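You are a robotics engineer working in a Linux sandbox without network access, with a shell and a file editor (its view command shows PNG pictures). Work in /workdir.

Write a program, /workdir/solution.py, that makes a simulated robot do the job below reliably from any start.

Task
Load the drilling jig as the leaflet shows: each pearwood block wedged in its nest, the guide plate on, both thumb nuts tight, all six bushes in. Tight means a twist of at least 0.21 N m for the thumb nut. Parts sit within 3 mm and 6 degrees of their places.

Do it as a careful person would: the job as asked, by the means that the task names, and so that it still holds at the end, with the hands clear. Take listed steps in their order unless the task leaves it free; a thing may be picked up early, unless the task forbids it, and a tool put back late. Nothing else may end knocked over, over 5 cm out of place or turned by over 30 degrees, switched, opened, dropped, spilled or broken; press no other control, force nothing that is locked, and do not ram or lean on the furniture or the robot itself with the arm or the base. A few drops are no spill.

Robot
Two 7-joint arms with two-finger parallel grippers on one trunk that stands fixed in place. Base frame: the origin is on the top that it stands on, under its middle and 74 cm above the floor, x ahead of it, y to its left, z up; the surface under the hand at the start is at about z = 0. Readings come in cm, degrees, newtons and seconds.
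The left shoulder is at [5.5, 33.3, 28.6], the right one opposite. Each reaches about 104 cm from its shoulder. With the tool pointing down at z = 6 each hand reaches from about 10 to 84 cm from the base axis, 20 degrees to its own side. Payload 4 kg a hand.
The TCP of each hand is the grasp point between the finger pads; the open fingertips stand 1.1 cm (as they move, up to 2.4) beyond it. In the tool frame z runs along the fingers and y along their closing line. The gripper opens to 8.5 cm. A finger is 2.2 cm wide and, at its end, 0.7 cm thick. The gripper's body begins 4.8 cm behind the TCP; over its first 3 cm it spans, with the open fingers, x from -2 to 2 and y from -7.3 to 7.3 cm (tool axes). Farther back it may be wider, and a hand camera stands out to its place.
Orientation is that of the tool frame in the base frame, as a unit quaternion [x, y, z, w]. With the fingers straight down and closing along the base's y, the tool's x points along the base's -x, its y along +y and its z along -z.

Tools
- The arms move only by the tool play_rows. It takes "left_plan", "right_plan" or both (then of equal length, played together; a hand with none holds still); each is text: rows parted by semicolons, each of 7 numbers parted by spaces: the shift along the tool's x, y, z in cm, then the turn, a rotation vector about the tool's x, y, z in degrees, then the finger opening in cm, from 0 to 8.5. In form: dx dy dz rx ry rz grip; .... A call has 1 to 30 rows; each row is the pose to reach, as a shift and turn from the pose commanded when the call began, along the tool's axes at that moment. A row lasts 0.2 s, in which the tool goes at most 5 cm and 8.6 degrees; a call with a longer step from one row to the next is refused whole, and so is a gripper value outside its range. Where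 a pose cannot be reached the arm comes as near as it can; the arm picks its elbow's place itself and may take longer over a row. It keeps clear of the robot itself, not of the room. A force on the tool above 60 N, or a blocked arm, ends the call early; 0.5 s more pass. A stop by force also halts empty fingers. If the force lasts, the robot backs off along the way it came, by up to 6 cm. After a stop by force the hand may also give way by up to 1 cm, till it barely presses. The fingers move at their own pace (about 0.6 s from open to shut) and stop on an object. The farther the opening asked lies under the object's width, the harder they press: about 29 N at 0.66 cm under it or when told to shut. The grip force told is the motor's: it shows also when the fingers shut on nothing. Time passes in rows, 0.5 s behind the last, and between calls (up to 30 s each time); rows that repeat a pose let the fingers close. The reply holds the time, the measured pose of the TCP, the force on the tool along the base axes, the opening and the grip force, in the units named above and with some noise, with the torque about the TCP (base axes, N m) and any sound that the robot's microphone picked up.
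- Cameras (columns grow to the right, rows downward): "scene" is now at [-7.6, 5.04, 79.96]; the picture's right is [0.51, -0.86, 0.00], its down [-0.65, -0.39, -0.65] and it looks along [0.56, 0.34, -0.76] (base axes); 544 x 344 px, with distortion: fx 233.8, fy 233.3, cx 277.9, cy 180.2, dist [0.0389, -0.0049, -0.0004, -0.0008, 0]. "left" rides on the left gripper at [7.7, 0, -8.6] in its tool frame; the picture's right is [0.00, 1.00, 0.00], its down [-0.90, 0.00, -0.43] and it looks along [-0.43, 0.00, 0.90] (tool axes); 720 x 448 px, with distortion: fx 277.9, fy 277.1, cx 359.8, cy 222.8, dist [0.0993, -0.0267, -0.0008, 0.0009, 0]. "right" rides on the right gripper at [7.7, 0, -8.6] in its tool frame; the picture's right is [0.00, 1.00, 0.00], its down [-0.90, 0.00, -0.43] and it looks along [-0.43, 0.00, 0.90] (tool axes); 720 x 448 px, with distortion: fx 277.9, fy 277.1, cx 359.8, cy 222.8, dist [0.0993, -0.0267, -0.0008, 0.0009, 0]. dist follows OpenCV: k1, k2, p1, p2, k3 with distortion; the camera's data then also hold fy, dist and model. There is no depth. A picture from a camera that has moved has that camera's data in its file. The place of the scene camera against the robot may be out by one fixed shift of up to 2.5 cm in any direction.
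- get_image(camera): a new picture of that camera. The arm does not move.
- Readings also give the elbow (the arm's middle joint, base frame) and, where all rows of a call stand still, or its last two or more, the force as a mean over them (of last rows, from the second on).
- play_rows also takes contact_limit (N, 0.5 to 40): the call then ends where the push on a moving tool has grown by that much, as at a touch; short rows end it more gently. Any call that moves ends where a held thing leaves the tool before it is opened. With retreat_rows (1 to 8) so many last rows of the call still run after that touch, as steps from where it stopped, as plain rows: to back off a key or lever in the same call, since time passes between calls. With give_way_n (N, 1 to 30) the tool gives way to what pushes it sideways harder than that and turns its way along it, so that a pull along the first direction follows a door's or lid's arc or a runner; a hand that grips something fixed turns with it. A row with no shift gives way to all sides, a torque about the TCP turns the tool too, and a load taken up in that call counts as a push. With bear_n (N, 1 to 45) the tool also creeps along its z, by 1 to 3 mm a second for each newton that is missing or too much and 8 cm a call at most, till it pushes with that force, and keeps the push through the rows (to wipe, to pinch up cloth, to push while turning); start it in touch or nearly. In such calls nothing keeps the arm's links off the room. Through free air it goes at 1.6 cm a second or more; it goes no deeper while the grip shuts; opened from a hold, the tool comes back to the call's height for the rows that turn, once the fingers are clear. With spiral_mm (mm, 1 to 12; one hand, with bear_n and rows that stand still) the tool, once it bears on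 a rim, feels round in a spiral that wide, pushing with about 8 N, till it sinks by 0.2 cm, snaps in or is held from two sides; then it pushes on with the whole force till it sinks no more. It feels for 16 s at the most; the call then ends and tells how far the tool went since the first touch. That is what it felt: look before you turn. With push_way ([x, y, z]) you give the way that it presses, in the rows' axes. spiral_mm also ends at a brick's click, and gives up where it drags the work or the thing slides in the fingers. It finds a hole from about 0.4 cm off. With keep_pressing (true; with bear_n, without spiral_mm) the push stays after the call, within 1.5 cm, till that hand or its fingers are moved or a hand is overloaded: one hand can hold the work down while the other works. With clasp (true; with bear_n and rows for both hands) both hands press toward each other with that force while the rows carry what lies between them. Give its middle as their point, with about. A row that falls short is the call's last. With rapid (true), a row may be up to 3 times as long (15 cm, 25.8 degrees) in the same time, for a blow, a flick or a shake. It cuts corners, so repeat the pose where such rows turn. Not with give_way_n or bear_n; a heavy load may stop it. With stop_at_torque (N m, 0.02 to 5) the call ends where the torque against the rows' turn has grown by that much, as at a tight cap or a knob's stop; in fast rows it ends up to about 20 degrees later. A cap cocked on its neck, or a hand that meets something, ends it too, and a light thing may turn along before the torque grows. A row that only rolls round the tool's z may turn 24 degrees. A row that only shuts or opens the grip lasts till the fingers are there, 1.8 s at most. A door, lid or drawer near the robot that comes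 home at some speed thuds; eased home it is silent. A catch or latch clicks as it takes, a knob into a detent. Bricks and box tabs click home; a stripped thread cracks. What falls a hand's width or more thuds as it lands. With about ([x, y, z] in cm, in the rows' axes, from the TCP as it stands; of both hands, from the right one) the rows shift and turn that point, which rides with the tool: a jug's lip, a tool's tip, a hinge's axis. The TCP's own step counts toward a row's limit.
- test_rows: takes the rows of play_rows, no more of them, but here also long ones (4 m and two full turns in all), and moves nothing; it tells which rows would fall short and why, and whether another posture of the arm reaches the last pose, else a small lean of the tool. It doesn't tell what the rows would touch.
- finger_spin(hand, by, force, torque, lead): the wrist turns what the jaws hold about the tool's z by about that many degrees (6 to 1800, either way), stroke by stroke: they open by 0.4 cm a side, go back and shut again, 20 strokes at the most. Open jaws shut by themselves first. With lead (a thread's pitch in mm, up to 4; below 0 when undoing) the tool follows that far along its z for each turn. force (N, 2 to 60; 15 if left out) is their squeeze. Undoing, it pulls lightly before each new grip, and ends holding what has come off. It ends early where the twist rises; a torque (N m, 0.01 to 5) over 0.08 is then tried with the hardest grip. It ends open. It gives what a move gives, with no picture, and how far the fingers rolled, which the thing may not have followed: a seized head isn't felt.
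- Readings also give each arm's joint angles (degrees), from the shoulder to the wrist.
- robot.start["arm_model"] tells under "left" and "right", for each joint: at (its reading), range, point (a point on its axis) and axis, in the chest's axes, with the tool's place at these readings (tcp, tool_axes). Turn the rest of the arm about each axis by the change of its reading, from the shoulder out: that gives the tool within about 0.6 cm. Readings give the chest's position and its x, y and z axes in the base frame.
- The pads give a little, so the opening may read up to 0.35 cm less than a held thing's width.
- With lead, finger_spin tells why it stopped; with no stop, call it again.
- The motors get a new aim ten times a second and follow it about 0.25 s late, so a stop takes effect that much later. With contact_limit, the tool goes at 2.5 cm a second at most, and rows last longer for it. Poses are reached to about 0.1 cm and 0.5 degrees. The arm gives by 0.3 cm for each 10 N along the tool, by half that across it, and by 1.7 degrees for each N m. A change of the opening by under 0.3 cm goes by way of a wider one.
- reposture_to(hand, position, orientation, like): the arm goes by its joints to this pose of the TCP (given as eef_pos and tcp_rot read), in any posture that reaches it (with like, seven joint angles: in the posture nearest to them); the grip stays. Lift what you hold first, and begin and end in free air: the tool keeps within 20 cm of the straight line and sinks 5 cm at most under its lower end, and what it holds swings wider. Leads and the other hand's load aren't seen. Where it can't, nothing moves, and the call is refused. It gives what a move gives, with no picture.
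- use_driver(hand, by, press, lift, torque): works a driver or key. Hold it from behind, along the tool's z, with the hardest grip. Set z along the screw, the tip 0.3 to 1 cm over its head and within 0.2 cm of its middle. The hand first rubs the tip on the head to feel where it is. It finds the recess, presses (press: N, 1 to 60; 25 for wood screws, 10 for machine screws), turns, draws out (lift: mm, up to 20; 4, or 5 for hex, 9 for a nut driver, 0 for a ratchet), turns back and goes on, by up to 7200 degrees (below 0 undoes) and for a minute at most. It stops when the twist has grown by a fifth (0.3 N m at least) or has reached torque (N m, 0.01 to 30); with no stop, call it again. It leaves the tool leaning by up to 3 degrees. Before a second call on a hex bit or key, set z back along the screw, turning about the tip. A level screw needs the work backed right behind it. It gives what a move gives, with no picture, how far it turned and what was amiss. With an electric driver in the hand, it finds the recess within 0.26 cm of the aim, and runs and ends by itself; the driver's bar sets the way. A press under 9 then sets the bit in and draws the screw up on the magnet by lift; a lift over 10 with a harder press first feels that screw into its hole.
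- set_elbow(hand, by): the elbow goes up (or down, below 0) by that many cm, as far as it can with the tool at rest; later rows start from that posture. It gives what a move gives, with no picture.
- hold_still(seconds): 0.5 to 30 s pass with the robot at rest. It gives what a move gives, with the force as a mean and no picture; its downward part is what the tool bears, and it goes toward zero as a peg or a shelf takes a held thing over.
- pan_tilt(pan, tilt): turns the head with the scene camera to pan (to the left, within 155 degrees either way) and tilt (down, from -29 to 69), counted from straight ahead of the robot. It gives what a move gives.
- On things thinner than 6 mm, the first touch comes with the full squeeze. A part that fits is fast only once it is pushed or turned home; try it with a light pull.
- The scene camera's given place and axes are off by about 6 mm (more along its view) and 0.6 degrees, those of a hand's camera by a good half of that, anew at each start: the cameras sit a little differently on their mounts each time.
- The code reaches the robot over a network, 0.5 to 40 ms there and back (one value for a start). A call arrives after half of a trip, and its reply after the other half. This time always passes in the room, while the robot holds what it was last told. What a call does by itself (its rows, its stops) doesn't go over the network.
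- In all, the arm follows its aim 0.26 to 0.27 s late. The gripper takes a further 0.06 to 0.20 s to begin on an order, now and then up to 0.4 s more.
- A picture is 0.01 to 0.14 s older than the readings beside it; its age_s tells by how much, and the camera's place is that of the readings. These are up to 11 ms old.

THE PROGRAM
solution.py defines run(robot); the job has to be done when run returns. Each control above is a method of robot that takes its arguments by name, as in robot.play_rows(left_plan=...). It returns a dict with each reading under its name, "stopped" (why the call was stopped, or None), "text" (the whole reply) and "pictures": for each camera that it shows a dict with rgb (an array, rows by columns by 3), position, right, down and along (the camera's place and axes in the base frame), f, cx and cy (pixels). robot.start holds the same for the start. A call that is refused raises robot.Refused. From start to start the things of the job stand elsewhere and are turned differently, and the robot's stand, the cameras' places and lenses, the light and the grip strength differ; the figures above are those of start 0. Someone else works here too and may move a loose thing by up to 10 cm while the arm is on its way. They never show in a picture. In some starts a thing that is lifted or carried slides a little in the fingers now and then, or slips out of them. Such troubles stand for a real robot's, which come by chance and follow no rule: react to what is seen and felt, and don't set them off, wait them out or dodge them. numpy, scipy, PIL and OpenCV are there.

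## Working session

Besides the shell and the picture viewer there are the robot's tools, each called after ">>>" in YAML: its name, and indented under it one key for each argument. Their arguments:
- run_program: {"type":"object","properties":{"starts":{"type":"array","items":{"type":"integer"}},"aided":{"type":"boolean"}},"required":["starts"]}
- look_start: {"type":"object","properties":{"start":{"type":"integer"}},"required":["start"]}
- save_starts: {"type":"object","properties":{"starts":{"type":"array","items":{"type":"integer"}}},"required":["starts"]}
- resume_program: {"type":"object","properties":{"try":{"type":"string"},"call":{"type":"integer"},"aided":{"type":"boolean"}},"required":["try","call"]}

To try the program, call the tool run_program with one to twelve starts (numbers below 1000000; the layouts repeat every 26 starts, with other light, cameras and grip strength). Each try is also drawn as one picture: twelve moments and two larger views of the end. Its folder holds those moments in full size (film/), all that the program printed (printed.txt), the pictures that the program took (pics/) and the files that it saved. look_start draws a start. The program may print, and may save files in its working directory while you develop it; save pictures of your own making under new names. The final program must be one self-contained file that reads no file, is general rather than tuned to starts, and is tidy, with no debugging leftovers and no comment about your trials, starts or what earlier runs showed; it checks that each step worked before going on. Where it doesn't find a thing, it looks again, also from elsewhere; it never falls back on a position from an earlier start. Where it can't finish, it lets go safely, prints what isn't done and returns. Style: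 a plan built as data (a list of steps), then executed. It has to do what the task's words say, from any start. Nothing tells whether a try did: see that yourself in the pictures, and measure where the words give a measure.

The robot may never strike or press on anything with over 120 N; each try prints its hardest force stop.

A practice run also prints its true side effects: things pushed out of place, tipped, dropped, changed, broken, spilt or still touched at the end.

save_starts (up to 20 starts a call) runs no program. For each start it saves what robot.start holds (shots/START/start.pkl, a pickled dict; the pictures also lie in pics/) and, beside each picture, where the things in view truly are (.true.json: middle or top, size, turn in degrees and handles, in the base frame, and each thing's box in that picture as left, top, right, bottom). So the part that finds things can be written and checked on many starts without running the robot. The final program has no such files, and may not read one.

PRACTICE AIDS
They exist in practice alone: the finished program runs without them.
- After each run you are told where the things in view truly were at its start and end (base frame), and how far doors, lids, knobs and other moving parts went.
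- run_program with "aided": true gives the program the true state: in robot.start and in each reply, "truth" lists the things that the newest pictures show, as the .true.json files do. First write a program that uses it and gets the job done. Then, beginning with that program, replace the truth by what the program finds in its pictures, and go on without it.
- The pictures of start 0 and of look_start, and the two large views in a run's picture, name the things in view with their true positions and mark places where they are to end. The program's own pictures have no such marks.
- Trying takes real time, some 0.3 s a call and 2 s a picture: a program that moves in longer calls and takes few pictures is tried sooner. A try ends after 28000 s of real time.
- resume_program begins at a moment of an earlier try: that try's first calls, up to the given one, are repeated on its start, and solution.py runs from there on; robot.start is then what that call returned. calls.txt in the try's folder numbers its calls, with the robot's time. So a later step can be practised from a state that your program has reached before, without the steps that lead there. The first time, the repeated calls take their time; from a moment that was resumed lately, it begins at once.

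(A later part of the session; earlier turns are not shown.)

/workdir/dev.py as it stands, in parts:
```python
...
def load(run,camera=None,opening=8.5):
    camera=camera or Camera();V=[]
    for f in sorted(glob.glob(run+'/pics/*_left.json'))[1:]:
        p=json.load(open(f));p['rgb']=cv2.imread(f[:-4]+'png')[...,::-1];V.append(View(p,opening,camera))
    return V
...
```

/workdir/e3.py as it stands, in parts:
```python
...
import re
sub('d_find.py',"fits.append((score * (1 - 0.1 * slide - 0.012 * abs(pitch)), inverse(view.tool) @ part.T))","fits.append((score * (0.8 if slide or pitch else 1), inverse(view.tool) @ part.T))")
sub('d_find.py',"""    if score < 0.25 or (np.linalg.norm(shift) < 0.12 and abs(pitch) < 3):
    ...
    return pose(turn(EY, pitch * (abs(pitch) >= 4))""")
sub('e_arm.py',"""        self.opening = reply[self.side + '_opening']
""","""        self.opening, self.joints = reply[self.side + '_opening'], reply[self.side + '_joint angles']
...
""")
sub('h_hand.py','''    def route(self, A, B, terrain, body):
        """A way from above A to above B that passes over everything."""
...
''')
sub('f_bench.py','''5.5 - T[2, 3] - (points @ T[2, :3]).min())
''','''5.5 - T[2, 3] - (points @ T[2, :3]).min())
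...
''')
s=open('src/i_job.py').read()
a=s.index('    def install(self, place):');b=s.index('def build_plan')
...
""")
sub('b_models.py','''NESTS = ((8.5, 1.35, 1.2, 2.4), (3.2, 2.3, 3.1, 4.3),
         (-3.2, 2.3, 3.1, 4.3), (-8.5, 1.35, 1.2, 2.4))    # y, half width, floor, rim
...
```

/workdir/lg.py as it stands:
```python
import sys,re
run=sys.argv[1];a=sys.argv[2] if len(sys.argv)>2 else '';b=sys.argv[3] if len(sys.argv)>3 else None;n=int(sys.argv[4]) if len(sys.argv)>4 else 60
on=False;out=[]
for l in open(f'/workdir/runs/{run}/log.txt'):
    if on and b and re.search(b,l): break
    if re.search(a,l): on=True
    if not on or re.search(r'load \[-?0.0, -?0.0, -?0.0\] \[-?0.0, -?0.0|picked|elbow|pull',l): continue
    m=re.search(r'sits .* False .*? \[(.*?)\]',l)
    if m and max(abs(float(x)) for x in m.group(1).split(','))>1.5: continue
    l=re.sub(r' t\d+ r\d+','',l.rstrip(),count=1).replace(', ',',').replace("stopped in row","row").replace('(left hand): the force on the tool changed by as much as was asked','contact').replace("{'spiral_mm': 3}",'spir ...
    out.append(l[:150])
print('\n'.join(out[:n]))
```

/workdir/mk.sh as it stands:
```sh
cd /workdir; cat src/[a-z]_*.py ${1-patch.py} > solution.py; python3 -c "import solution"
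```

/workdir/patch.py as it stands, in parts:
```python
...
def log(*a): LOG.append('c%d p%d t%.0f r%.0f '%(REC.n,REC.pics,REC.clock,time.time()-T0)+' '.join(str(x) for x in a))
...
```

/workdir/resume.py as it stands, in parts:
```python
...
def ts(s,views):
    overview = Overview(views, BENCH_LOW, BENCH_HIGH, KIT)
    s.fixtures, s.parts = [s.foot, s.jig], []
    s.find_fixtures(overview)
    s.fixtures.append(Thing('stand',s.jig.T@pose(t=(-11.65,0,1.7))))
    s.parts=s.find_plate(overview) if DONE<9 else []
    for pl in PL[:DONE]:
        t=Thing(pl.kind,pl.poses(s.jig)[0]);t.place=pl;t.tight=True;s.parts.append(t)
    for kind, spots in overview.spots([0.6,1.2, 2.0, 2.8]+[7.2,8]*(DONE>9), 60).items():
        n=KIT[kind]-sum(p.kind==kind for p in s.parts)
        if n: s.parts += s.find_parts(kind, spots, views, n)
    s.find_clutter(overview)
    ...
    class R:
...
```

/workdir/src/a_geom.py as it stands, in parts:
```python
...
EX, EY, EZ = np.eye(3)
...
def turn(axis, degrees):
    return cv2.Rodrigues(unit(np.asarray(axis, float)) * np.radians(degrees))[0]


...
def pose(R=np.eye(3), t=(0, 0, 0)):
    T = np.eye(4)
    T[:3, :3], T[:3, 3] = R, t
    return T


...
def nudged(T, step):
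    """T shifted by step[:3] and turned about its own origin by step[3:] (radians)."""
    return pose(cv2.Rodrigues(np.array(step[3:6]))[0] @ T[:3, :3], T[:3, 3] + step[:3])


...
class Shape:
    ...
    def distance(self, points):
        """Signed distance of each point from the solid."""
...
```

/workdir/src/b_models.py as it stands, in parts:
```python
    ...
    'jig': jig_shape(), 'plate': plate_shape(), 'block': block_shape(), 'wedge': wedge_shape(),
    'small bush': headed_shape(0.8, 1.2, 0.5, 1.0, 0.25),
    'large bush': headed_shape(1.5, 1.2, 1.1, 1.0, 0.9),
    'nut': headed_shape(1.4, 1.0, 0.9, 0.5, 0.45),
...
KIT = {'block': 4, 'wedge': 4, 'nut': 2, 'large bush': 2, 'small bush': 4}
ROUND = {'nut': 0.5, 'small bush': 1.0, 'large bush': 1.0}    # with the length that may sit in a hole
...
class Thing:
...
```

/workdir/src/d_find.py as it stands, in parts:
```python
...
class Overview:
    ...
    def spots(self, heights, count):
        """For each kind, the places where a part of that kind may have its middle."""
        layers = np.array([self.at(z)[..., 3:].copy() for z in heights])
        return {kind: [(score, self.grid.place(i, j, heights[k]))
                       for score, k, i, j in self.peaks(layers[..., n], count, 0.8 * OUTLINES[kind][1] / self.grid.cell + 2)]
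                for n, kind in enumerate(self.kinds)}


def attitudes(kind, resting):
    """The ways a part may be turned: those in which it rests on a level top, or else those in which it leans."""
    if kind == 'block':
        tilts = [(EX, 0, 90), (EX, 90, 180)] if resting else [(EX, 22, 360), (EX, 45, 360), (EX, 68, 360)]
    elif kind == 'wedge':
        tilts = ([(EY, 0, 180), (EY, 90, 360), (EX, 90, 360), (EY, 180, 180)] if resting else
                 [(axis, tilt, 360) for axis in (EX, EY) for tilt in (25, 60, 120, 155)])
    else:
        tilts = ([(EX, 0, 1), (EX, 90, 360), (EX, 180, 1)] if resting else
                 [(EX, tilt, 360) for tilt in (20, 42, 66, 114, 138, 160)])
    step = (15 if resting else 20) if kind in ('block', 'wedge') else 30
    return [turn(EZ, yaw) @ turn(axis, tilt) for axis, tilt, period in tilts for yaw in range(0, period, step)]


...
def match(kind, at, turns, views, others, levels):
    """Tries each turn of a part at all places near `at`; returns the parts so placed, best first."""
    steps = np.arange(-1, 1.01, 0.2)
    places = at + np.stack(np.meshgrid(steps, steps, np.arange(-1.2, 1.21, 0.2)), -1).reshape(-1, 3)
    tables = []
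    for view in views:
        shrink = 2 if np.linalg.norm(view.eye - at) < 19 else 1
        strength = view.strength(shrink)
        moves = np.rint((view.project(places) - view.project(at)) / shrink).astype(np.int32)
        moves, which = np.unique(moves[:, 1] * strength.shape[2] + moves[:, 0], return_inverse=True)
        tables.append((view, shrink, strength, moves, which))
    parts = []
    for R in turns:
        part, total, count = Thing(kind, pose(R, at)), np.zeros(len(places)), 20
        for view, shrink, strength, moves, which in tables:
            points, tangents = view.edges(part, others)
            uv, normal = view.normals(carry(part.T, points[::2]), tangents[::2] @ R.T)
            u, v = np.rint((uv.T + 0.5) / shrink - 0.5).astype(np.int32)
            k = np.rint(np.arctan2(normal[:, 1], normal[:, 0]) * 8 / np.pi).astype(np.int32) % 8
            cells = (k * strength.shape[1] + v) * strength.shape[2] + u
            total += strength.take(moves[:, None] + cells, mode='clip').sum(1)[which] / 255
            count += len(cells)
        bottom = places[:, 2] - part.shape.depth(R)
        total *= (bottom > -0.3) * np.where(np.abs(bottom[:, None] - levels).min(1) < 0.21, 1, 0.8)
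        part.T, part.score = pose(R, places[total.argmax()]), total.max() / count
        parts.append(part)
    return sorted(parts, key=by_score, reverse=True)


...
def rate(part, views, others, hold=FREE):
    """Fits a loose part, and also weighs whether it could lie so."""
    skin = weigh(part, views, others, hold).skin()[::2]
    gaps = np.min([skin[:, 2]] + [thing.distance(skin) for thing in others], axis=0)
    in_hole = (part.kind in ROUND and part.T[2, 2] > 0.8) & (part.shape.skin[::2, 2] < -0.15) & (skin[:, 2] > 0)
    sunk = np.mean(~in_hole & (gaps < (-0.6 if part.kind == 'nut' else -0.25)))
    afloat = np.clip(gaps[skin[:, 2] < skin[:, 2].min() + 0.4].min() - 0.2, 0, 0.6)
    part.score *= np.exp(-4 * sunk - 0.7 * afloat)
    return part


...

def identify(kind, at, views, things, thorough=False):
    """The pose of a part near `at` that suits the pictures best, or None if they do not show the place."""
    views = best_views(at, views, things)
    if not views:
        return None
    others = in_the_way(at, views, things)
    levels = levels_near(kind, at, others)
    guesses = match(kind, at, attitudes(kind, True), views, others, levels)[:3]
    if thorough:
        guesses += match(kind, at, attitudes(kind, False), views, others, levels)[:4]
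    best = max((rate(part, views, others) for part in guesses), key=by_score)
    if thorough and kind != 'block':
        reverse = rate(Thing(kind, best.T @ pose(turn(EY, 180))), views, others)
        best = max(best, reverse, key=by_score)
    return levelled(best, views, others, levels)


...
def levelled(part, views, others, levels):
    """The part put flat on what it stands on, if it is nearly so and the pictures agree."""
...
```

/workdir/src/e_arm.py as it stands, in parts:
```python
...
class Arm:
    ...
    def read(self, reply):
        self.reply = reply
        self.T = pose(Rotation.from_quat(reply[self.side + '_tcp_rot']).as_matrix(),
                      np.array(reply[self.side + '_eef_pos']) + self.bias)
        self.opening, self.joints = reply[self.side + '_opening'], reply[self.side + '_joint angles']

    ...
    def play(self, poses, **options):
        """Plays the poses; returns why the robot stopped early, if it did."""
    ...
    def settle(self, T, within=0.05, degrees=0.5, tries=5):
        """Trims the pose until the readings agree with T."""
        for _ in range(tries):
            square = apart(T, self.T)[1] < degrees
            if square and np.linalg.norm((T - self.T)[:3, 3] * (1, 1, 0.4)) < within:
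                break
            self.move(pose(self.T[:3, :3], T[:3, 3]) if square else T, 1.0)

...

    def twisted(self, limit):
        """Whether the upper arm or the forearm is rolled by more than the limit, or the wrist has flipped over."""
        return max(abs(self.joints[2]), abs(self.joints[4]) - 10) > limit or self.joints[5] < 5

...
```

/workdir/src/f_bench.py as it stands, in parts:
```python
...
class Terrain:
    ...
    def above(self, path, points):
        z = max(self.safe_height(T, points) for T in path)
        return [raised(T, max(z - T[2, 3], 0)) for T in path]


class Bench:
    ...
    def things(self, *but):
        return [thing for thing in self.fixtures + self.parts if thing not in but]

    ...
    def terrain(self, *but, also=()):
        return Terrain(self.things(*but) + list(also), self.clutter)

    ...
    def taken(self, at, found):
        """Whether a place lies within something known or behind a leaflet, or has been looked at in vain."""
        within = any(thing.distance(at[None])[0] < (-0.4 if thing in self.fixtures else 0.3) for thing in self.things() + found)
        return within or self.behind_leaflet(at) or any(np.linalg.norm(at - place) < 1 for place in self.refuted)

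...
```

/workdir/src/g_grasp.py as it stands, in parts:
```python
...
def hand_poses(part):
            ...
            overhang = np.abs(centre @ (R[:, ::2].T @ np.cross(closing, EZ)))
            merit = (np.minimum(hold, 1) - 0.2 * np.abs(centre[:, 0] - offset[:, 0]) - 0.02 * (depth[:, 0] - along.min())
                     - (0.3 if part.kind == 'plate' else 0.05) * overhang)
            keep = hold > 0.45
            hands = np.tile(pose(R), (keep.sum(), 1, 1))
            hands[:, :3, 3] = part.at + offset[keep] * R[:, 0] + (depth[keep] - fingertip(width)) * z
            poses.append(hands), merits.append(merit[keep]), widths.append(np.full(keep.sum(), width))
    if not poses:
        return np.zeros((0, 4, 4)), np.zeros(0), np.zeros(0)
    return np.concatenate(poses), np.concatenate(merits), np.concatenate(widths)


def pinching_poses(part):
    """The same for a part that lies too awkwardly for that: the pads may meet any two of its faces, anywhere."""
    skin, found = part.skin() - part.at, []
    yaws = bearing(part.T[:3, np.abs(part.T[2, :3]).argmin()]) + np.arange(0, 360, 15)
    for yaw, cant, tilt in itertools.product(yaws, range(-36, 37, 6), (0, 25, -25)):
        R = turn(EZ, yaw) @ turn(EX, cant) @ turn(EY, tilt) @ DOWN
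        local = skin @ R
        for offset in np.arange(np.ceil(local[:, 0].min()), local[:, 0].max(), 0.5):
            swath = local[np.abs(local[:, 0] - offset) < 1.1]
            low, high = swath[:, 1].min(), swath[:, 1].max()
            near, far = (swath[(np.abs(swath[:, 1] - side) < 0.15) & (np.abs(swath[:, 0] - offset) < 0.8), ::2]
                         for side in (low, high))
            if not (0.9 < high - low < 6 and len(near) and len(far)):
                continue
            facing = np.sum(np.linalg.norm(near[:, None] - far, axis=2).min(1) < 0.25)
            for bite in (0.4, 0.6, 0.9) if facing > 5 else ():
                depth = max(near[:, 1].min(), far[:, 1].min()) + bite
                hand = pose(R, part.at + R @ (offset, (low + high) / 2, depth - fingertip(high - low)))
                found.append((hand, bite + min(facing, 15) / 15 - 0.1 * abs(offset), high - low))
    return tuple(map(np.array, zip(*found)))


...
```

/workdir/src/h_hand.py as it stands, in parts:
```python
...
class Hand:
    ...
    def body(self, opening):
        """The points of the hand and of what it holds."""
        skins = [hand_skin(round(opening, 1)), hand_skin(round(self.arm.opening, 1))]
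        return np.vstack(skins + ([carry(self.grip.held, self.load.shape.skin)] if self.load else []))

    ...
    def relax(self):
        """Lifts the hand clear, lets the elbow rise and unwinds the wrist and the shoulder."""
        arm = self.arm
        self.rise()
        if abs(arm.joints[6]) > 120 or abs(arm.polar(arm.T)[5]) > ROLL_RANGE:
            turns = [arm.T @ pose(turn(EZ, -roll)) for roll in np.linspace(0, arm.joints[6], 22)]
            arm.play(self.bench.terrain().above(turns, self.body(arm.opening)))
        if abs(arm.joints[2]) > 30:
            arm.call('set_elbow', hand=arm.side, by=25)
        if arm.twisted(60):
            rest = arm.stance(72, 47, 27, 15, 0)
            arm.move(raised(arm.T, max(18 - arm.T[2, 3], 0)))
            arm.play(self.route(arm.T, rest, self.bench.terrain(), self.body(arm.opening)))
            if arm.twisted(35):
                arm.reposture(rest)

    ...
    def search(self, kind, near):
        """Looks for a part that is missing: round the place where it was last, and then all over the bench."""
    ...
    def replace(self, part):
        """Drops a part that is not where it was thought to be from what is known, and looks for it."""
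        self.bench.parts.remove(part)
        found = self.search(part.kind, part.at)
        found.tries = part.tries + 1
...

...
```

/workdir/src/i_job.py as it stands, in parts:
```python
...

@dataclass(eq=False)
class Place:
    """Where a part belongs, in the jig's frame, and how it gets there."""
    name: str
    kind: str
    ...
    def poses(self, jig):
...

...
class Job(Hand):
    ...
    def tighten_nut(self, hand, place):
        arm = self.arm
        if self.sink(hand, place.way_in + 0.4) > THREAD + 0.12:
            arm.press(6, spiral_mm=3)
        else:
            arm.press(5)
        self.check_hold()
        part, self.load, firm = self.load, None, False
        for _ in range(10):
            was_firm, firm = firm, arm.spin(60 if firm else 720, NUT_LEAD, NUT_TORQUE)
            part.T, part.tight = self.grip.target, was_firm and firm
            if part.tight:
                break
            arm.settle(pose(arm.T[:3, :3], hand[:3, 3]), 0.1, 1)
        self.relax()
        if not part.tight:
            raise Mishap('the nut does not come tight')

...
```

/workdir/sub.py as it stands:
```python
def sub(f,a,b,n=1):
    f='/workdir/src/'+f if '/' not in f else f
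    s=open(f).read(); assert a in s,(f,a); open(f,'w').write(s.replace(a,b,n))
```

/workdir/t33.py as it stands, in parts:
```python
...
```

```bash
cd /workdir; cat > e1.py <<'E'
from sub import sub
sub('b_models.py',"0.5, 1.0, 0.25)","0.5, 1.0, 0.2)")
sub('b_models.py',"1.1, 1.0, 0.9)","1.1, 1.0, 0.78)")
sub('d_find.py',"part.T[2, 2] > 0.8) &","part.T[2, 2] > 0.45) &")
sub('d_find.py','''def identify(kind, at, views, things, thorough=False):''','''def polish(part, views, others):
    """The part shifted and tipped, step by step, for as long as it suits the pictures better."""
    steps = np.diag([0.35, 0.35, 0.35, 0.25, 0.25, 0.25])
    for _ in range(5):
        best = max((rate(Thing(part.kind, nudged(part.T, step)), views, others) for step in (*steps, *-steps)), key=by_score)
        if best.score < 1.03 * part.score:
            break
        part = best
    return part


def identify(kind, at, views, things, thorough=False):''')
sub('d_find.py','''    guesses = match(kind, at, attitudes(kind, True), views, others, levels)[:3]
    if thorough:
        guesses += match(kind, at, attitudes(kind, False), views, others, levels)[:4]
    best = max((rate(part, views, others) for part in guesses), key=by_score)
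    if thorough and kind != 'block':
        reverse = rate(Thing(kind, best.T @ pose(turn(EY, 180))), views, others)
        best = max(best, reverse, key=by_score)
    return levelled(best, views, others, levels)
''','''    guesses = [rate(part, views, others) for part in match(kind, at, attitudes(kind, True), views, others, levels)[:3]]
    if thorough:
        guesses += [rate(part, views, others) for part in match(kind, at, attitudes(kind, False), views, others, levels)[:8]]
        guesses = sorted(guesses, key=by_score)[-3:]
        guesses.append(rate(Thing(kind, guesses[-1].T @ pose(turn(EY, 180))), views, others))
        guesses = [polish(part, views, others) for part in guesses]
    return levelled(max(guesses, key=by_score), views, others, levels)
''')
sub('f_bench.py',"(-0.4 if thing in self.fixtures else 0.3) for thing in self.things() + found)","(0.3 if thing.kind in KIT else -0.4) for thing in self.things() + found)")
E
PYTHONPATH=. python3 e1.py; python3 t33.py
```

```text
017_start11 33 2 wedge [25.9 57.6  1.3] tilt 60 e 0.17 dt 54 s 0.50
023_start17 191 2 large bush [33.8 54.6  7.8] tilt 54 e 0.60 dt 117 s 0.16
2 51 2.257225820529411
```

```bash
cd /workdir; cat > e1.py <<'E'
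from sub import sub
sub('d_find.py','''        part.T, part.score = pose(R, places[total.argmax()])''','''        for other in others if kind != 'nut' else ():
            total *= other.distance(places + 0.5 * R[:, 2] * (kind in ROUND)) > 0.2
        part.T, part.score = pose(R, places[total.argmax()])''')
E
PYTHONPATH=. python3 e1.py; python3 t33.py; python3 t30.py | cut -c1-170
```

```text
017_start11 33 2 wedge [25.9 57.6  1.3] tilt 60 e 0.17 dt 54 s 0.50
023_start17 191 2 large bush [33.8 54.6  7.8] tilt 54 e 0.53 dt 42 s 0.29
2 51 2.316582530960784
true [33.84 54.58  7.81] [-0.5  -0.63  0.59] 0.5335997989421061 weigh 0.42521542 rate 0.4197664739776371
[0.   1.2  5.7  6.05 7.05 4.7  5.05 6.05]
(array([33.79, 54.58,  6.85]), array([0., 0., 1.]), np.float64(0.357)) -> [33.89 54.46  6.76] [-0.05  0.05  1.  ] 0.2 0.05
(array([33.99, 54.38,  8.05]), array([ 0., -0., -1.]), np.float64(0.319)) -> [33.89 54.41  8.06] [-0.11  0.08 -0.99] 0.2 0.19
(array([33.59, 54.58,  7.45]), array([ 0.87, -0.5 ,  0.  ]), np.float64(0.274)) -> [33.54 54.61  7.52] [ 0.89 -0.45  0.02] 0.21 0.1
(array([32.79, 54.38,  7.25]), array([-1.,  0.,  0.]), np.float64(0.271)) -> [32.96 54.31  7.38] [-1.   -0.02 -0.01] 0.21 0.12
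(array([33.59, 54.58,  7.45]), array([-0.87, -0.5 ,  0.  ]), np.float64(0.271)) -> [33.53 54.61  7.5 ] [-0.85 -0.53  0.  ] 0.2 0.11
(array([33.59, 54.38,  7.05]), array([0.17, 0.3 , 0.94]), np.float64(0.394)) -> [33.67 54.34  7.14] [0.15 0.3  0.94] 0.28 0.22
(array([33.59, 54.58,  7.65]), array([ 0.33,  0.58, -0.74]), np.float64(0.378)) -> [33.61 54.58  7.63] [ 0.36  0.61 -0.71] 0.26 0.17
(array([33.59, 54.38,  7.05]), array([0.3 , 0.17, 0.94]), np.float64(0.376)) -> [33.66 54.33  7.13] [0.3  0.27 0.91] 0.28 0.19
(array([33.59, 54.38,  7.05]), array([0.  , 0.34, 0.94]), np.float64(0.375)) -> [33.56 54.42  7.11] [0.13 0.26 0.96] 0.26 0.2
(array([33.79, 54.58,  7.05]), array([-0.17, -0.3 ,  0.94]), np.float64(0.372)) -> [33.9  54.65  7.25] [-0.31 -0.38  0.87] 0.32 0.25
true [33.85 54.59  7.81] [-0.5  -0.63  0.6 ] 0.5179679360069683 weigh 0.44244766 rate 0.40801224548426235
[0.   1.2  5.7  6.05 7.05 4.7  5.05 6.05]
(array([33.79, 54.58,  6.85]), array([0., 0., 1.]), np.float64(0.358)) -> [33.89 54.43  6.98] [-0.06  0.16  0.99] 0.23 0.16
(array([33.99, 54.38,  8.05]), array([ 0., -0., -1.]), np.float64(0.316)) -> [33.92 54.39  8.14] [-0.1   0.07 -0.99] 0.19 0.19
(array([33.59, 54.58,  7.65]), array([0.87, 0.5 , 0.  ]), np.float64(0.288)) -> [33.57 54.49  7.83] [ 0.85  0.52 -0.06] 0.17 0.11
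(array([32.79, 54.38,  7.25]), array([-1.,  0.,  0.]), np.float64(0.279)) -> [32.95 54.38  7.37] [-1.   -0.   -0.01] 0.28 0.18
(array([32.79, 54.58,  7.45]), array([ 1., -0.,  0.]), np.float64(0.275)) -> [32.95 54.52  7.6 ] [ 1.   -0.    0.01] 0.22 0.14
(array([33.59, 54.58,  7.65]), array([-0.33, -0.58,  0.74]), np.float64(0.408)) -> [33.75 54.55  7.8 ] [-0.45 -0.61  0.65] 0.33 0.31
(array([33.79, 54.58,  7.05]), array([-0.17, -0.3 ,  0.94]), np.float64(0.407)) -> [33.89 54.65  7.22] [-0.3  -0.37  0.88] 0.31 0.22
(array([33.79, 54.38,  7.05]), array([-0.3 , -0.17,  0.94]), np.float64(0.404)) -> [33.82 54.43  7.17] [-0.27 -0.25  0.93] 0.25 0.19
(array([33.59, 54.38,  7.05]), array([0.3 , 0.17, 0.94]), np.float64(0.39)) -> [33.59 54.36  7.01] [0.3  0.26 0.92] 0.25 0.15
(array([33.79, 54.78,  7.65]), array([-0.46, -0.79,  0.41]), np.float64(0.387)) -> [33.88 54.73  7.74] [-0.45 -0.79  0.42] 0.29 0.18
```

```bash
cd /workdir; cat > e1.py <<'E'
from sub import sub
sub('d_find.py',"for tilt in (20, 42, 66, 114, 138, 160)])","for tilt in (20, 37, 54, 71, 109, 126, 143, 160)])")
sub('d_find.py',"    step = (15 if resting else 20) if kind in ('block', 'wedge') else 30\n","    step = 20 if not resting else 30 if kind in ROUND else 15\n")
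sub('d_find.py','''levels)[:8]]
        guesses = sorted(guesses, key=by_score)[-3:]
        guesses.append(rate(Thing(kind, guesses[-1].T @ pose(turn(EY, 180))), views, others))
        guesses = [polish(part, views, others) for part in guesses]
''','''levels)[:12]]
        guesses = sorted(guesses, key=by_score)[-3:]
        guesses.append(rate(Thing(kind, guesses[-1].T @ pose(turn(EY, 180))), views, others))
        if max(map(by_score, guesses)) < 0.5:
            guesses = [polish(part, views, others) for part in guesses]
''')
E
PYTHONPATH=. python3 e1.py; python3 t33.py
```

```text
016_start13 163 5 small bush [27.2 69.3  0.8] tilt 90 e 0.21 dt 13 s 0.35
017_start11 33 2 wedge [25.9 57.6  1.3] tilt 60 e 0.17 dt 54 s 0.50
2 51 2.140206808627451
```

```bash
cd /workdir; cat > e1.py <<'E'
from sub import sub
sub('/workdir/resume.py',"    for kind, spots in overview.spots(","    if DONE==15: s.parts.append(Thing('large bush',PL[15].poses(s.jig)[0]))\n    for kind, spots in overview.spots(")
E
PYTHONPATH=. python3 e1.py; sh mk.sh "patch.py resume.py"
```

```text
(no output)
```

>>> resume_program:
  try: "023_start17"
  call: 1068
  aided: true

```text
start 17: the program ran to its end; ended at 2134 s after 254 calls; force stops 0; side effects: none; picture: runs/025_start17/film.png
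truly, at the start (base frame, cm): pearwood block middle [22.3, 67.9, 2.3], turned 25.0 degrees; locking wedge middle [26.1, 48.5, 2.0], turned -88.0 degrees; pearwood block middle [14.3, 41.8, 1.3], turned 149.0 degrees; locking wedge middle [12.1, 71.2, 2.0], turned -3.0 degrees; pearwood block middle [39.4, 73.4, 1.3], turned 83.0 degrees; locking wedge middle [41.2, 66.4, 2.0], turned -96.0 degrees; pearwood block middle [33.2, 67.6, 2.3], turned -66.0 degrees; locking wedge middle [16.4, 65.5, 2.0], turned -31.0 degrees; guide plate middle [22.1, 46.0, 1.7], turned -90.0 degrees; small drill bush middle [16.1, 32.7, 1.1], turned -147.0 degrees; small drill bush middle [28.1, 28.6, 1.1], turned 167.0 degrees; small drill bush middle [43.6, 40.5, 1.1], turned 82.0 degrees; small drill bush middle [44.8, 26.6, 1.1], turned 172.0 degrees; large drill bush middle [16.3, 23.3, 1.1], turned 50.0 degrees; large drill bush middle [37.1, 34.4, 1.9], turned 125.0 degrees; thumb nut middle [36.7, 23.5, 3.0], turned -90.0 degrees
truly, at the end (base frame, cm): pearwood block middle [33.0, 54.5, 3.5], turned -97.0 degrees; locking wedge middle [30.3, 37.6, 3.2], turned -90.0 degrees; pearwood block middle [33.0, 42.8, 4.4], turned 90.0 degrees; locking wedge middle [30.3, 54.5, 3.2], turned -90.0 degrees; pearwood block middle [33.1, 49.2, 4.4], turned 0.0 degrees; locking wedge middle [30.3, 49.2, 5.1], turned -90.0 degrees; pearwood block middle [33.0, 37.5, 3.5], turned -95.0 degrees; locking wedge middle [30.3, 42.8, 5.1], turned -90.0 degrees; guide plate middle [33.7, 46.0, 6.5], turned -90.0 degrees; small drill bush middle [33.8, 50.5, 7.0], turned -142.0 degrees; small drill bush middle [33.8, 44.0, 7.0], turned -177.0 degrees; small drill bush middle [33.8, 47.9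, 7.0], turned 142.0 degrees; small drill bush middle [33.7, 41.6, 7.0], turned 16.0 degrees; large drill bush middle [33.8, 37.5, 7.0], turned 91.0 degrees; large drill bush middle [33.8, 54.5, 7.0], turned 164.0 degrees; thumb nut middle [33.8, 32.0, 7.7], turned -98.0 degrees
The jig is loaded.
calls 253 pics 60 clock 2134 real 309
```

```bash
cd /workdir; python3 lg.py 025_start17 '==' 'xx' 50 | cut -c1-135
```

```text
c82 p31 == large bush 1
c98 p36 inspect large bush 5 [33.87,54.6,7.88] 0.46 err [0.07,0.1,0.08] tilt 53/53
c100 p36 grip large bush lean 13>40 w 3.0 4.2 held [0.3,-0.0,2.06] to [25.0,70.5,1.1]
c113 p38 let go [0.05,-0.07,-0.06]
c116 p38 == large bush 1
c124 p40 inspect large bush 2 [25.07,70.37,1.1] 0.48 err [0.07,0.07,-0.0] tilt 0/0
c126 p40 grip large bush lean 0>0 w 3.0 4.2 held [0.0,-0.0,2.61] to [33.8,54.6,7.1]
c147 p42 sink [0.03,0.02,0.94]
c148 p42   press 6 spiral [33.77,54.54,9.62] [-0.8,0.3,-0.1] ): it sank and bears again,or is held from two sides; the comm []
c150 p42 let go [-0.05,-0.02,-0.08]
c159 p44 sits large bush 1 True 0.86 164 [-0.02,0.02,-0.05] t1 err [0.0,0.09,-0.0] tilt 1/0
c159 p44 == large bush 2
c167 p46 inspect large bush 2 [16.31,23.4,1.1] 0.5 err [0.01,0.1,0.0] tilt 0/0
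c169 p46 grip large bush lean 20>20 w 3.0 4.2 held [0.3,-0.0,2.1] to [47.5,22.5,1.1]
c186 p48 let go [-0.01,0.0,0.01]
c190 p48 == large bush 2
c197 p50 inspect large bush 2 [47.51,22.49,1.1] 0.43 err [0.01,0.09,0.0] tilt 0/0
c199 p50 grip large bush lean 0>0 w 3.0 4.2 held [-0.0,0.0,2.61] to [33.8,37.6,7.0]
c223 p52 sink [-0.04,-0.03,-0.04]
c225 p52 let go [-0.04,-0.03,-0.05]
c234 p54 sits large bush 2 True 0.77 166 [-0.01,-0.02,-0.04] t2 err [0.01,0.05,0.01] tilt 2/0
c234 p54 == check
c252 p60 sits small bush 1 True 0.7 154 [-0.03,0.01,-0.03] t1 err [-0.01,0.03,0.02] tilt 1/0
c252 p60 sits small bush 2 True 0.7 164 [-0.02,0.01,-0.04] t2 err [-0.0,0.13,0.01] tilt 2/0
c252 p60 sits small bush 3 True 0.71 168 [-0.09,-0.04,0.03] t3 err [-0.07,0.08,0.08] tilt 3/0
c252 p60 sits small bush 4 True 0.69 168 [-0.07,0.02,0.02] t1 err [0.05,0.04,0.07] tilt 1/0
c252 p60 sits large bush 1 True 0.75 236 [-0.01,0.03,-0.06] t1 err [0.02,0.1,-0.01] tilt 1/0
c252 p60 sits large bush 2 True 0.72 322 [-0.02,-0.03,-0.01] t0 err [-0.01,0.04,0.04] tilt 0/0
```

```bash
cd /workdir; python3 lg.py 023_start25 '== wedge 1' '== check' 50 | cut -c1-135; cat > t34.py <<'E'
import glob,re,collections,numpy as np
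R=[]
for f in sorted(glob.glob('runs/0[12]*/log.txt')):
    if int(f[5:8])<16: continue
    t=open(f).read();m=re.search(r'jig (\[.*?\]) ([-\d.]+)',t)
    if not m: continue
    j=np.array(eval(m.group(1)));Y=min((46,51,56),key=lambda y:abs(y-j[1]));last={}
    for m in re.finditer(r'sits (\D+? \d) True [\d.]+ \d+ (\[.*?\]) t\d+ err (\[.*?\])',t):
        e=np.array(eval(m.group(3)))
        if np.linalg.norm(e)<.5: last[m.group(1)]=np.array(eval(m.group(2)))-e+[j[0]-33.75,j[1]-Y,0]
    print(f[5:-8],np.round(j[:2]-(33.75,Y),2),' '.join('%5.2f'%last[k][1] if k in last else '  -  ' for k in ['wedge %d'%i for i in (1,2,3,4)]),'|',' '.join('%5.2f'%last[k][1] if k in last else '  -  ' for k in ['block %d'%i for i in (1,2,3,4)]))
E
python3 t34.py; python3 - <<'E'
import pickle
L,H,S=pickle.load(open('/workdir/runs/023_start9/rec.pkl','rb'))
for i in (634,635,746,747):
    print(L[i][0],L[i][1],L[i][2]['text'][:700].replace('\n',' | '));print()
E
```

```text
c299 p63 == wedge 1
c309 p65 inspect wedge 2 [28.76,61.55,2.8] 0.44 err [-0.04,-0.05,0.0] tilt 0/0
c311 p65 grip wedge lean 0>0 w 2.4 3.6 held [0.9,0.0,3.22] to [30.2,54.5,3.2]
c333 p67 sink [-0.04,-0.02,-0.02]
c336 p67 let go [0.03,0.07,-0.11]
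c349 p69 sits wedge 1 True 0.71 113 [-0.04,-0.01,0.01] t2 err [-0.11,-0.04,0.01] tilt 2/0
c349 p69 == wedge 2
c355 p71 inspect wedge 2 [12.12,61.26,2.0] 0.47 err [-0.08,-0.04,-0.0] tilt 0/0
c357 p71 grip wedge lean 0>0 w 1.0 2.2 held [0.0,0.0,3.42] to [30.2,49.2,5.1]
c375 p73 sink [0.01,-0.04,0.0]
c378 p73 let go [0.05,-0.06,-0.01]
c387 p75 sits wedge 2 True 0.62 163 [-0.04,-0.22,-0.02] t1 err [-0.11,-0.06,-0.02] tilt 1/0
c388 p75 == wedge 3
c394 p77 inspect wedge 2 [15.91,54.22,2.0] 0.5 err [-0.09,0.02,-0.0] tilt 0/0
c396 p77 grip wedge lean 0>0 w 1.0 2.2 held [-0.6,-0.0,3.42] to [30.2,42.8,5.1]
c418 p79 sink [-0.02,0.01,0.0]
c421 p79 let go [0.02,-0.09,-0.01]
c430 p81 sits wedge 3 True 0.56 176 [-0.03,-0.08,0.02] t2 err [-0.1,-0.01,0.02] tilt 2/0
c430 p81 == wedge 4
c437 p83 inspect wedge 2 [42.25,87.36,2.0] 0.49 err [-0.05,-0.04,-0.0] tilt 0/0
c439 p83 grip wedge lean 0>0 w 2.4 3.6 held [0.9,0.0,3.22] to [30.2,37.5,3.2]
c461 p85 sink [-0.05,0.03,0.0]
c464 p85 let go [0.01,0.02,-0.14]
c477 p87 sits wedge 4 True 0.68 131 [-0.05,0.07,-0.12] t2 err [-0.12,0.03,-0.12] tilt 1/0
016_start0 [0.14 0.02]  0.10  0.10  0.00  0.00 |  0.00 -0.01 -0.01  0.00
016_start1 [0.14 0.06] -0.01 -0.01  0.00  0.00 |  0.00  0.00  0.00 -0.10
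016_start13 [-0.06  0.06]  0.10  0.10 -0.10  0.00 |  0.00  0.00  0.00  0.01
016_start19 [0.06 0.06]  0.11  0.01  0.01 -0.20 |  0.00  0.01  0.01  0.00
017_start11 [ 0.07 -0.13] -0.01 -0.00  0.10 -0.10 | -0.00 -0.01 -0.01 -0.00
017_start15 [0.04 0.08]   -     -     -     -   |   -     -     -     -  
017_start16 [-0.07 -0.06]  0.10  0.10 -0.10 -0.00 | -0.00 -0.00 -0.00 -0.00
017_start2 [-0.04 -0.03]  0.10 -0.00 -0.00 -0.00 | -0.00 -0.00 -0.00 -0.00
017_start21 [-0.09 -0.07] -0.00 -0.00 -0.00 -0.00 | -0.00 -0.00 -0.00 -0.00
017_start4 [ 0.13 -0.01] -0.10  0.10  0.10 -0.10 |  0.00  0.00  0.00  0.01
017_start5 [0.01 0.06]  0.00  0.00  0.10 -0.10 |  0.00  0.00 -0.01 -0.01
017_start8 [-0.04  0.06] -0.10   -     -     -   |  0.01 -0.09  0.00  0.00
019_start5 [0.02 0.03]  0.00   -     -     -   |  0.00  0.00  0.00  0.00
020_start4 [ 0.12 -0.02] -0.10  0.09  0.09 -0.11 | -0.01 -0.01 -0.00 -0.00
021_start8 [-0.03  0.06]   -    0.00 -0.10  0.00 |   -   -0.10   -     -  
022_start22 [-0.03 -0.04] -0.10  0.00 -0.11 -0.01 |  0.00  0.00  0.00 -0.01
023_start10 [0.03 0.1 ]  0.00 -0.01  0.00 -0.10 |  0.00 -0.01  0.00 -0.01
023_start17 [0.04 0.08] -0.00 -0.00 -0.00  0.10 | -0.00 -0.00 -0.01 -0.00
023_start18 [ 0.09 -0.05] -0.10  0.00  0.10  0.00 |  0.00  0.01  0.01  0.01
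023_start20 [-0.06 -0.01]  0.09  0.00 -0.01 -0.01 |  0.00 -0.01  0.00 -0.01
023_start25 [-0.06 -0.03] -0.00 -0.20 -0.10 -0.00 | -0.00 -0.00 -0.00 -0.00
023_start6 [-0.02  0.07] -0.10  0.00 -0.01 -0.10 |  0.00  0.00  0.00  0.00
023_start7 [0.1  0.01] -0.00  0.10 -0.10  0.10 | -0.00 -0.00 -0.00 -0.00
023_start9 [-0.06 -0.11]  0.00  0.00 -0.20  0.00 | -0.10  0.00  0.00  0.00
024_start17 [0.07 0.08]   -     -     -     -   |   -     -     -     -  
025_start17 [0.07 0.07]   -     -     -     -   |   -     -     -     -  
finger_spin {'hand': 'left', 'by': 720, 'force': 20, 'torque': 0.3, 'lead': 1.25} clock: 1061.1 | left_eef_pos: [33.66, 59.95, 9.69] | left_tcp_rot: [0.996, 0.085, 0.01, -0.002] | left_contact_force: [0.5, 0.3, 0.0] | left_mean force: [-0.05, 0.29, 0.0] | left_wrist_torque: [0.03, 0.04, -0.03] | left_opening: 4.03 | left_gripper_force: 0.1 | left_joint angles: [-47.6, 27.6, -3.7, 116.0, 1.9, 35.4, 33.1] | left_elbow: [18.58, 47.69, 65.99] | right_eef_pos: [32.06, -32.81, 35.0] | right_tcp_rot: [0.0, 1.0, 0.0, 0.0] | right_contact_force: [-0.2, 0.1, -0.8] | right_mean force: [0.24, -0.02, 0.0] | right_wrist_torque: [0.01, -0.01, 0.01] | right_opening: 8.49 | right_gripper_force: 0.1 | right_joint angles: [25.3, -8.1, 21.3, 105.5, 3.0, 82.0, 175.4] | right_elbow: [1.29, -36.12, 70.15] | chest position: [0.01, 0

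finger_spin {'hand': 'left', 'by': 60, 'force': 20, 'torque': 0.3, 'lead': 1.25} clock: 1073.0 | left_eef_pos: [33.69, 60.0, 9.69] | left_tcp_rot: [0.999, 0.049, 0.011, -0.002] | left_contact_force: [-0.5, 0.6, 0.0] | left_mean force: [-0.09, -0.09, 0.01] | left_wrist_torque: [-0.01, -0.01, 0.02] | left_opening: 3.93 | left_gripper_force: 0.1 | left_joint angles: [-48.6, 27.7, -4.8, 115.8, 2.6, 35.6, 36.6] | left_elbow: [18.59, 48.03, 66.02] | right_eef_pos: [32.06, -32.81, 35.0] | right_tcp_rot: [0.0, 1.0, 0.0, 0.0] | right_contact_force: [-0.4, 0.0, 0.1] | right_mean force: [-0.01, -0.11, 0.19] | right_wrist_torque: [0.01, 0.0, 0.02] | right_opening: 8.49 | right_gripper_force: 0.1 | right_joint angles: [25.3, -8.1, 21.3, 105.5, 3.0, 82.0, 175.4] | right_elbow: [1.29, -36.12, 70.15] | chest position: [0.01

finger_spin {'hand': 'left', 'by': 720, 'force': 20, 'torque': 0.3, 'lead': 1.25} clock: 1376.9 | left_eef_pos: [33.73, 32.0, 9.85] | left_tcp_rot: [0.073, 0.997, -0.002, 0.009] | left_contact_force: [-0.3, 0.2, 0.7] | left_mean force: [-0.18, 0.0, 0.07] | left_wrist_torque: [0.01, -0.01, -0.01] | left_opening: 4.03 | left_gripper_force: 0.1 | left_joint angles: [-45.0, 33.0, -63.5, 133.6, 48.8, 40.2, 133.5] | left_elbow: [21.26, 49.5, 64.2] | right_eef_pos: [32.06, -32.81, 35.0] | right_tcp_rot: [0.0, 1.0, 0.0, 0.0] | right_contact_force: [1.3, 0.3, -0.1] | right_mean force: [0.01, 0.11, 0.06] | right_wrist_torque: [0.02, 0.02, -0.02] | right_opening: 8.49 | right_gripper_force: 0.1 | right_joint angles: [25.2, -8.1, 21.3, 105.5, 3.0, 82.0, 175.4] | right_elbow: [1.29, -36.12, 70.15] | chest position: [0.01,

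finger_spin {'hand': 'left', 'by': 60, 'force': 20, 'torque': 0.3, 'lead': 1.25} clock: 1392.0 | left_eef_pos: [33.71, 31.95, 9.87] | left_tcp_rot: [0.555, 0.832, 0.001, 0.01] | left_contact_force: [0.0, 0.0, 0.0] | left_mean force: [0.2, 0.25, -0.09] | left_wrist_torque: [0.02, 0.0, 0.01] | left_opening: 3.96 | left_gripper_force: 0.1 | left_joint angles: [-51.2, 49.1, -83.0, 133.5, 62.2, 58.0, 175.4] | left_elbow: [24.75, 58.27, 56.79] | right_eef_pos: [32.06, -32.8, 35.0] | right_tcp_rot: [0.0, 1.0, 0.0, 0.0] | right_contact_force: [-1.1, -1.2, -1.1] | right_mean force: [0.23, 0.06, -0.3] | right_wrist_torque: [0.04, 0.0, 0.0] | right_opening: 8.49 | right_gripper_force: 0.1 | right_joint angles: [25.2, -8.1, 21.3, 105.5, 3.0, 82.0, 175.4] | right_elbow: [1.29, -36.12, 70.15] | chest position: [0.01, 0.01
```

```bash
cd /workdir; python3 - <<'E'
import pickle,glob
for run in ('023_start9','023_start6','023_start10','023_start20','022_start22'):
    L,H,S=pickle.load(open('/workdir/runs/%s/rec.pkl'%run,'rb'));print(run)
    for i,(n,k,r) in enumerate(L):
        if n=='finger_spin':
            a=L[i-1][2]['left_joint angles'];b=r['left_joint angles']
            print('  ',k['by'],r.get('fingers rolled'),'j3 %.0f>%.0f j7 %.0f>%.0f'%(a[2],b[2],a[6],b[6]),'%.0fs'%(r['clock']-L[i-1][2]['clock']),r['left_eef_pos'],(r['stopped'] or '')[:30])
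E
```

```text
023_start9
   720 720.0 j3 4>-42 j7 2>146 49s [33.77, 59.96, 10.21] 
   720 720.0 j3 -42>-43 j7 146>145 58s [33.77, 59.97, 9.62] 
   720 720.0 j3 -43>-44 j7 145>145 59s [33.75, 59.98, 9.41] 
   720 21.0 j3 -44>-4 j7 145>33 22s [33.66, 59.95, 9.69] the twist at the wrist rose to
   60 1.0 j3 -4>-5 j7 33>37 12s [33.69, 60.0, 9.69] the twist at the wrist rose to
   720 720.0 j3 5>-68 j7 1>123 50s [33.87, 31.99, 10.29] 
   720 720.0 j3 -67>-65 j7 122>121 59s [33.77, 31.98, 9.58] 
   720 720.0 j3 -65>-60 j7 121>126 58s [33.81, 31.99, 9.32] 
   720 1.0 j3 -61>-64 j7 127>134 11s [33.73, 32.0, 9.85] the twist at the wrist rose to
   60 60.0 j3 -64>-83 j7 134>175 15s [33.71, 31.95, 9.87] 
   -1080 -790.0 j3 5>99 j7 1>-175 62s [33.76, 32.01, 10.0] 
   -1080 -720.0 j3 99>98 j7 -175>-175 69s [33.77, 31.98, 10.27] 
   -1080 -720.0 j3 98>100 j7 -175>-175 67s [33.75, 31.99, 11.0] it has come off its thread and
   720 720.0 j3 27>-69 j7 16>122 50s [33.77, 31.99, 10.4] 
   720 720.0 j3 -68>-68 j7 121>122 59s [33.77, 32.0, 9.43] 
   720 720.0 j3 -68>-70 j7 122>121 59s [33.73, 32.03, 9.52] 
   720 11.0 j3 -71>-75 j7 121>136 12s [33.69, 32.04, 9.57] the twist at the wrist rose to
   60 1.0 j3 -75>-75 j7 137>140 12s [33.82, 31.95, 9.62] the twist at the wrist rose to
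023_start6
   720 720.0 j3 -3>-44 j7 -3>146 49s [33.72, 59.93, 10.23] 
   720 720.0 j3 -43>-42 j7 145>145 58s [33.81, 60.01, 9.5] 
   720 720.0 j3 -42>-43 j7 145>144 58s [33.79, 59.99, 9.52] 
   720 11.0 j3 -43>-48 j7 144>161 12s [33.79, 59.99, 9.52] the twist at the wrist rose to
   60 1.0 j3 -48>-37 j7 161>128 18s [33.78, 60.01, 9.49] the twist at the wrist rose to
   720 720.0 j3 -18>-68 j7 -14>123 50s [33.79, 32.0, 10.1] 
   720 720.0 j3 -67>-67 j7 122>122 59s [33.75, 32.0, 9.46] 
   720 720.0 j3 -67>-66 j7 123>123 59s [33.77, 32.01, 9.53] 
   720 61.0 j3 -66>-69 j7 123>131 15s [33.77, 31.99, 9.51] the twist at the wrist rose to
   60 1.0 j3 -69>-69 j7 131>132 12s [33.8, 31.98, 9.51] the twist at the wrist rose to
023_start10
   720 720.0 j3 5>-43 j7 3>146 49s [33.8, 60.04, 10.34] 
   720 720.0 j3 -42>-44 j7 146>145 59s [33.71, 59.97, 9.52] 
   720 720.0 j3 -44>-44 j7 145>145 59s [33.75, 60.03, 9.47] 
   720 11.0 j3 -44>-49 j7 145>161 12s [33.76, 60.0, 9.77] the twist at the wrist rose to
   60 1.0 j3 -49>-39 j7 161>130 18s [33.75, 60.01, 9.78] the twist at the wrist rose to
   720 720.0 j3 -18>-68 j7 -13>123 50s [33.81, 31.99, 10.35] 
   720 720.0 j3 -67>-64 j7 122>122 59s [33.78, 31.97, 9.46] 
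   720 720.0 j3 -65>-64 j7 123>122 59s [33.74, 31.96, 9.53] 
   720 10.0 j3 -64>-69 j7 123>139 12s [33.84, 31.94, 9.73] the twist at the wrist rose to
   60 1.0 j3 -69>-70 j7 139>143 12s [33.84, 31.95, 9.71] the twist at the wrist rose to
023_start20
   720 720.0 j3 10>-41 j7 12>154 49s [33.78, 65.02, 10.31] 
   720 720.0 j3 -41>-41 j7 153>152 58s [33.75, 64.96, 9.65] 
   720 720.0 j3 -41>-40 j7 152>152 58s [33.77, 64.95, 9.4] 
   720 11.0 j3 -40>6 j7 152>20 21s [33.77, 64.95, 9.78] the twist at the wrist rose to
   60 1.0 j3 6>5 j7 20>22 12s [33.73, 64.95, 9.77] the twist at the wrist rose to
   720 720.0 j3 -3>-71 j7 -10>114 50s [33.75, 36.96, 10.35] 
   720 720.0 j3 -70>-69 j7 113>113 60s [33.77, 36.95, 9.69] 
   720 720.0 j3 -69>-68 j7 113>113 60s [33.71, 36.95, 9.48] 
   720 21.0 j3 -69>-76 j7 113>139 12s [33.76, 36.95, 9.78] the twist at the wrist rose to
   60 1.0 j3 -76>-77 j7 139>143 12s [33.75, 36.96, 9.78] the twist at the wrist rose to
022_start22
   720 720.0 j3 10>-43 j7 6>146 49s [33.81, 60.03, 10.37] 
   720 720.0 j3 -42>-44 j7 146>144 59s [33.79, 60.04, 9.56] 
   720 720.0 j3 -44>-45 j7 144>144 60s [33.79, 60.01, 9.65] 
   720 11.0 j3 -45>-49 j7 144>158 12s [33.8, 59.99, 9.61] the twist at the wrist rose to
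   60 1.0 j3 -49>-38 j7 158>124 18s [33.77, 60.01, 9.54] the twist at the wrist rose to
   720 720.0 j3 -18>-69 j7 -13>122 57s [33.79, 31.99, 10.22] 
   720 720.0 j3 -68>-66 j7 121>122 59s [33.77, 32.02, 9.44] 
   720 720.0 j3 -66>-62 j7 122>127 59s [33.85, 32.01, 9.5] 
   720 20.0 j3 -62>-69 j7 127>147 12s [33.67, 32.04, 9.57] the twist at the wrist rose to
   60 1.0 j3 -69>-69 j7 147>148 12s [33.67, 32.03, 9.52] the twist at the wrist rose to
```

```bash
cd /workdir; cat > e1.py <<'E'
from sub import sub
sub('e_arm.py','''    def twisted(self, limit):''','''    def unrolled(self):
        """Poses that roll the hand about its own axis until the wrist is unwound."""
        return [self.T @ pose(turn(EZ, -roll)) for roll in np.linspace(0, self.joints[6], 2 + int(abs(self.joints[6]) / 8))]

    def twisted(self, limit):''')
sub('h_hand.py','''            turns = [arm.T @ pose(turn(EZ, -roll)) for roll in np.linspace(0, arm.joints[6], 22)]
            arm.play(self.bench.terrain().above(turns, self.body(arm.opening)))
''','''            arm.play(self.bench.terrain().above(arm.unrolled(), self.body(arm.opening)))
''')
sub('i_job.py','''            arm.settle(pose(arm.T[:3, :3], hand[:3, 3]), 0.1, 1)
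''','''            arm.play(arm.unrolled())
            arm.settle(pose(arm.T[:3, :3], hand[:3, 3]), 0.1, 1)
''')
sub('g_grasp.py','''    return tuple(map(np.array, zip(*found)))
''','''    return tuple(map(np.array, zip(*found))) or NO_POSES
''')
sub('g_grasp.py','''        return np.zeros((0, 4, 4)), np.zeros(0), np.zeros(0)
''','''        return NO_POSES
''')
sub('g_grasp.py','''

@dataclass
class Grip:''','''NO_POSES = np.zeros((0, 4, 4)), np.zeros(0), np.zeros(0)


@dataclass
class Grip:''')
E
PYTHONPATH=. python3 e1.py; sh mk.sh; cp -r src src_v18
```

```text
(no output)
```

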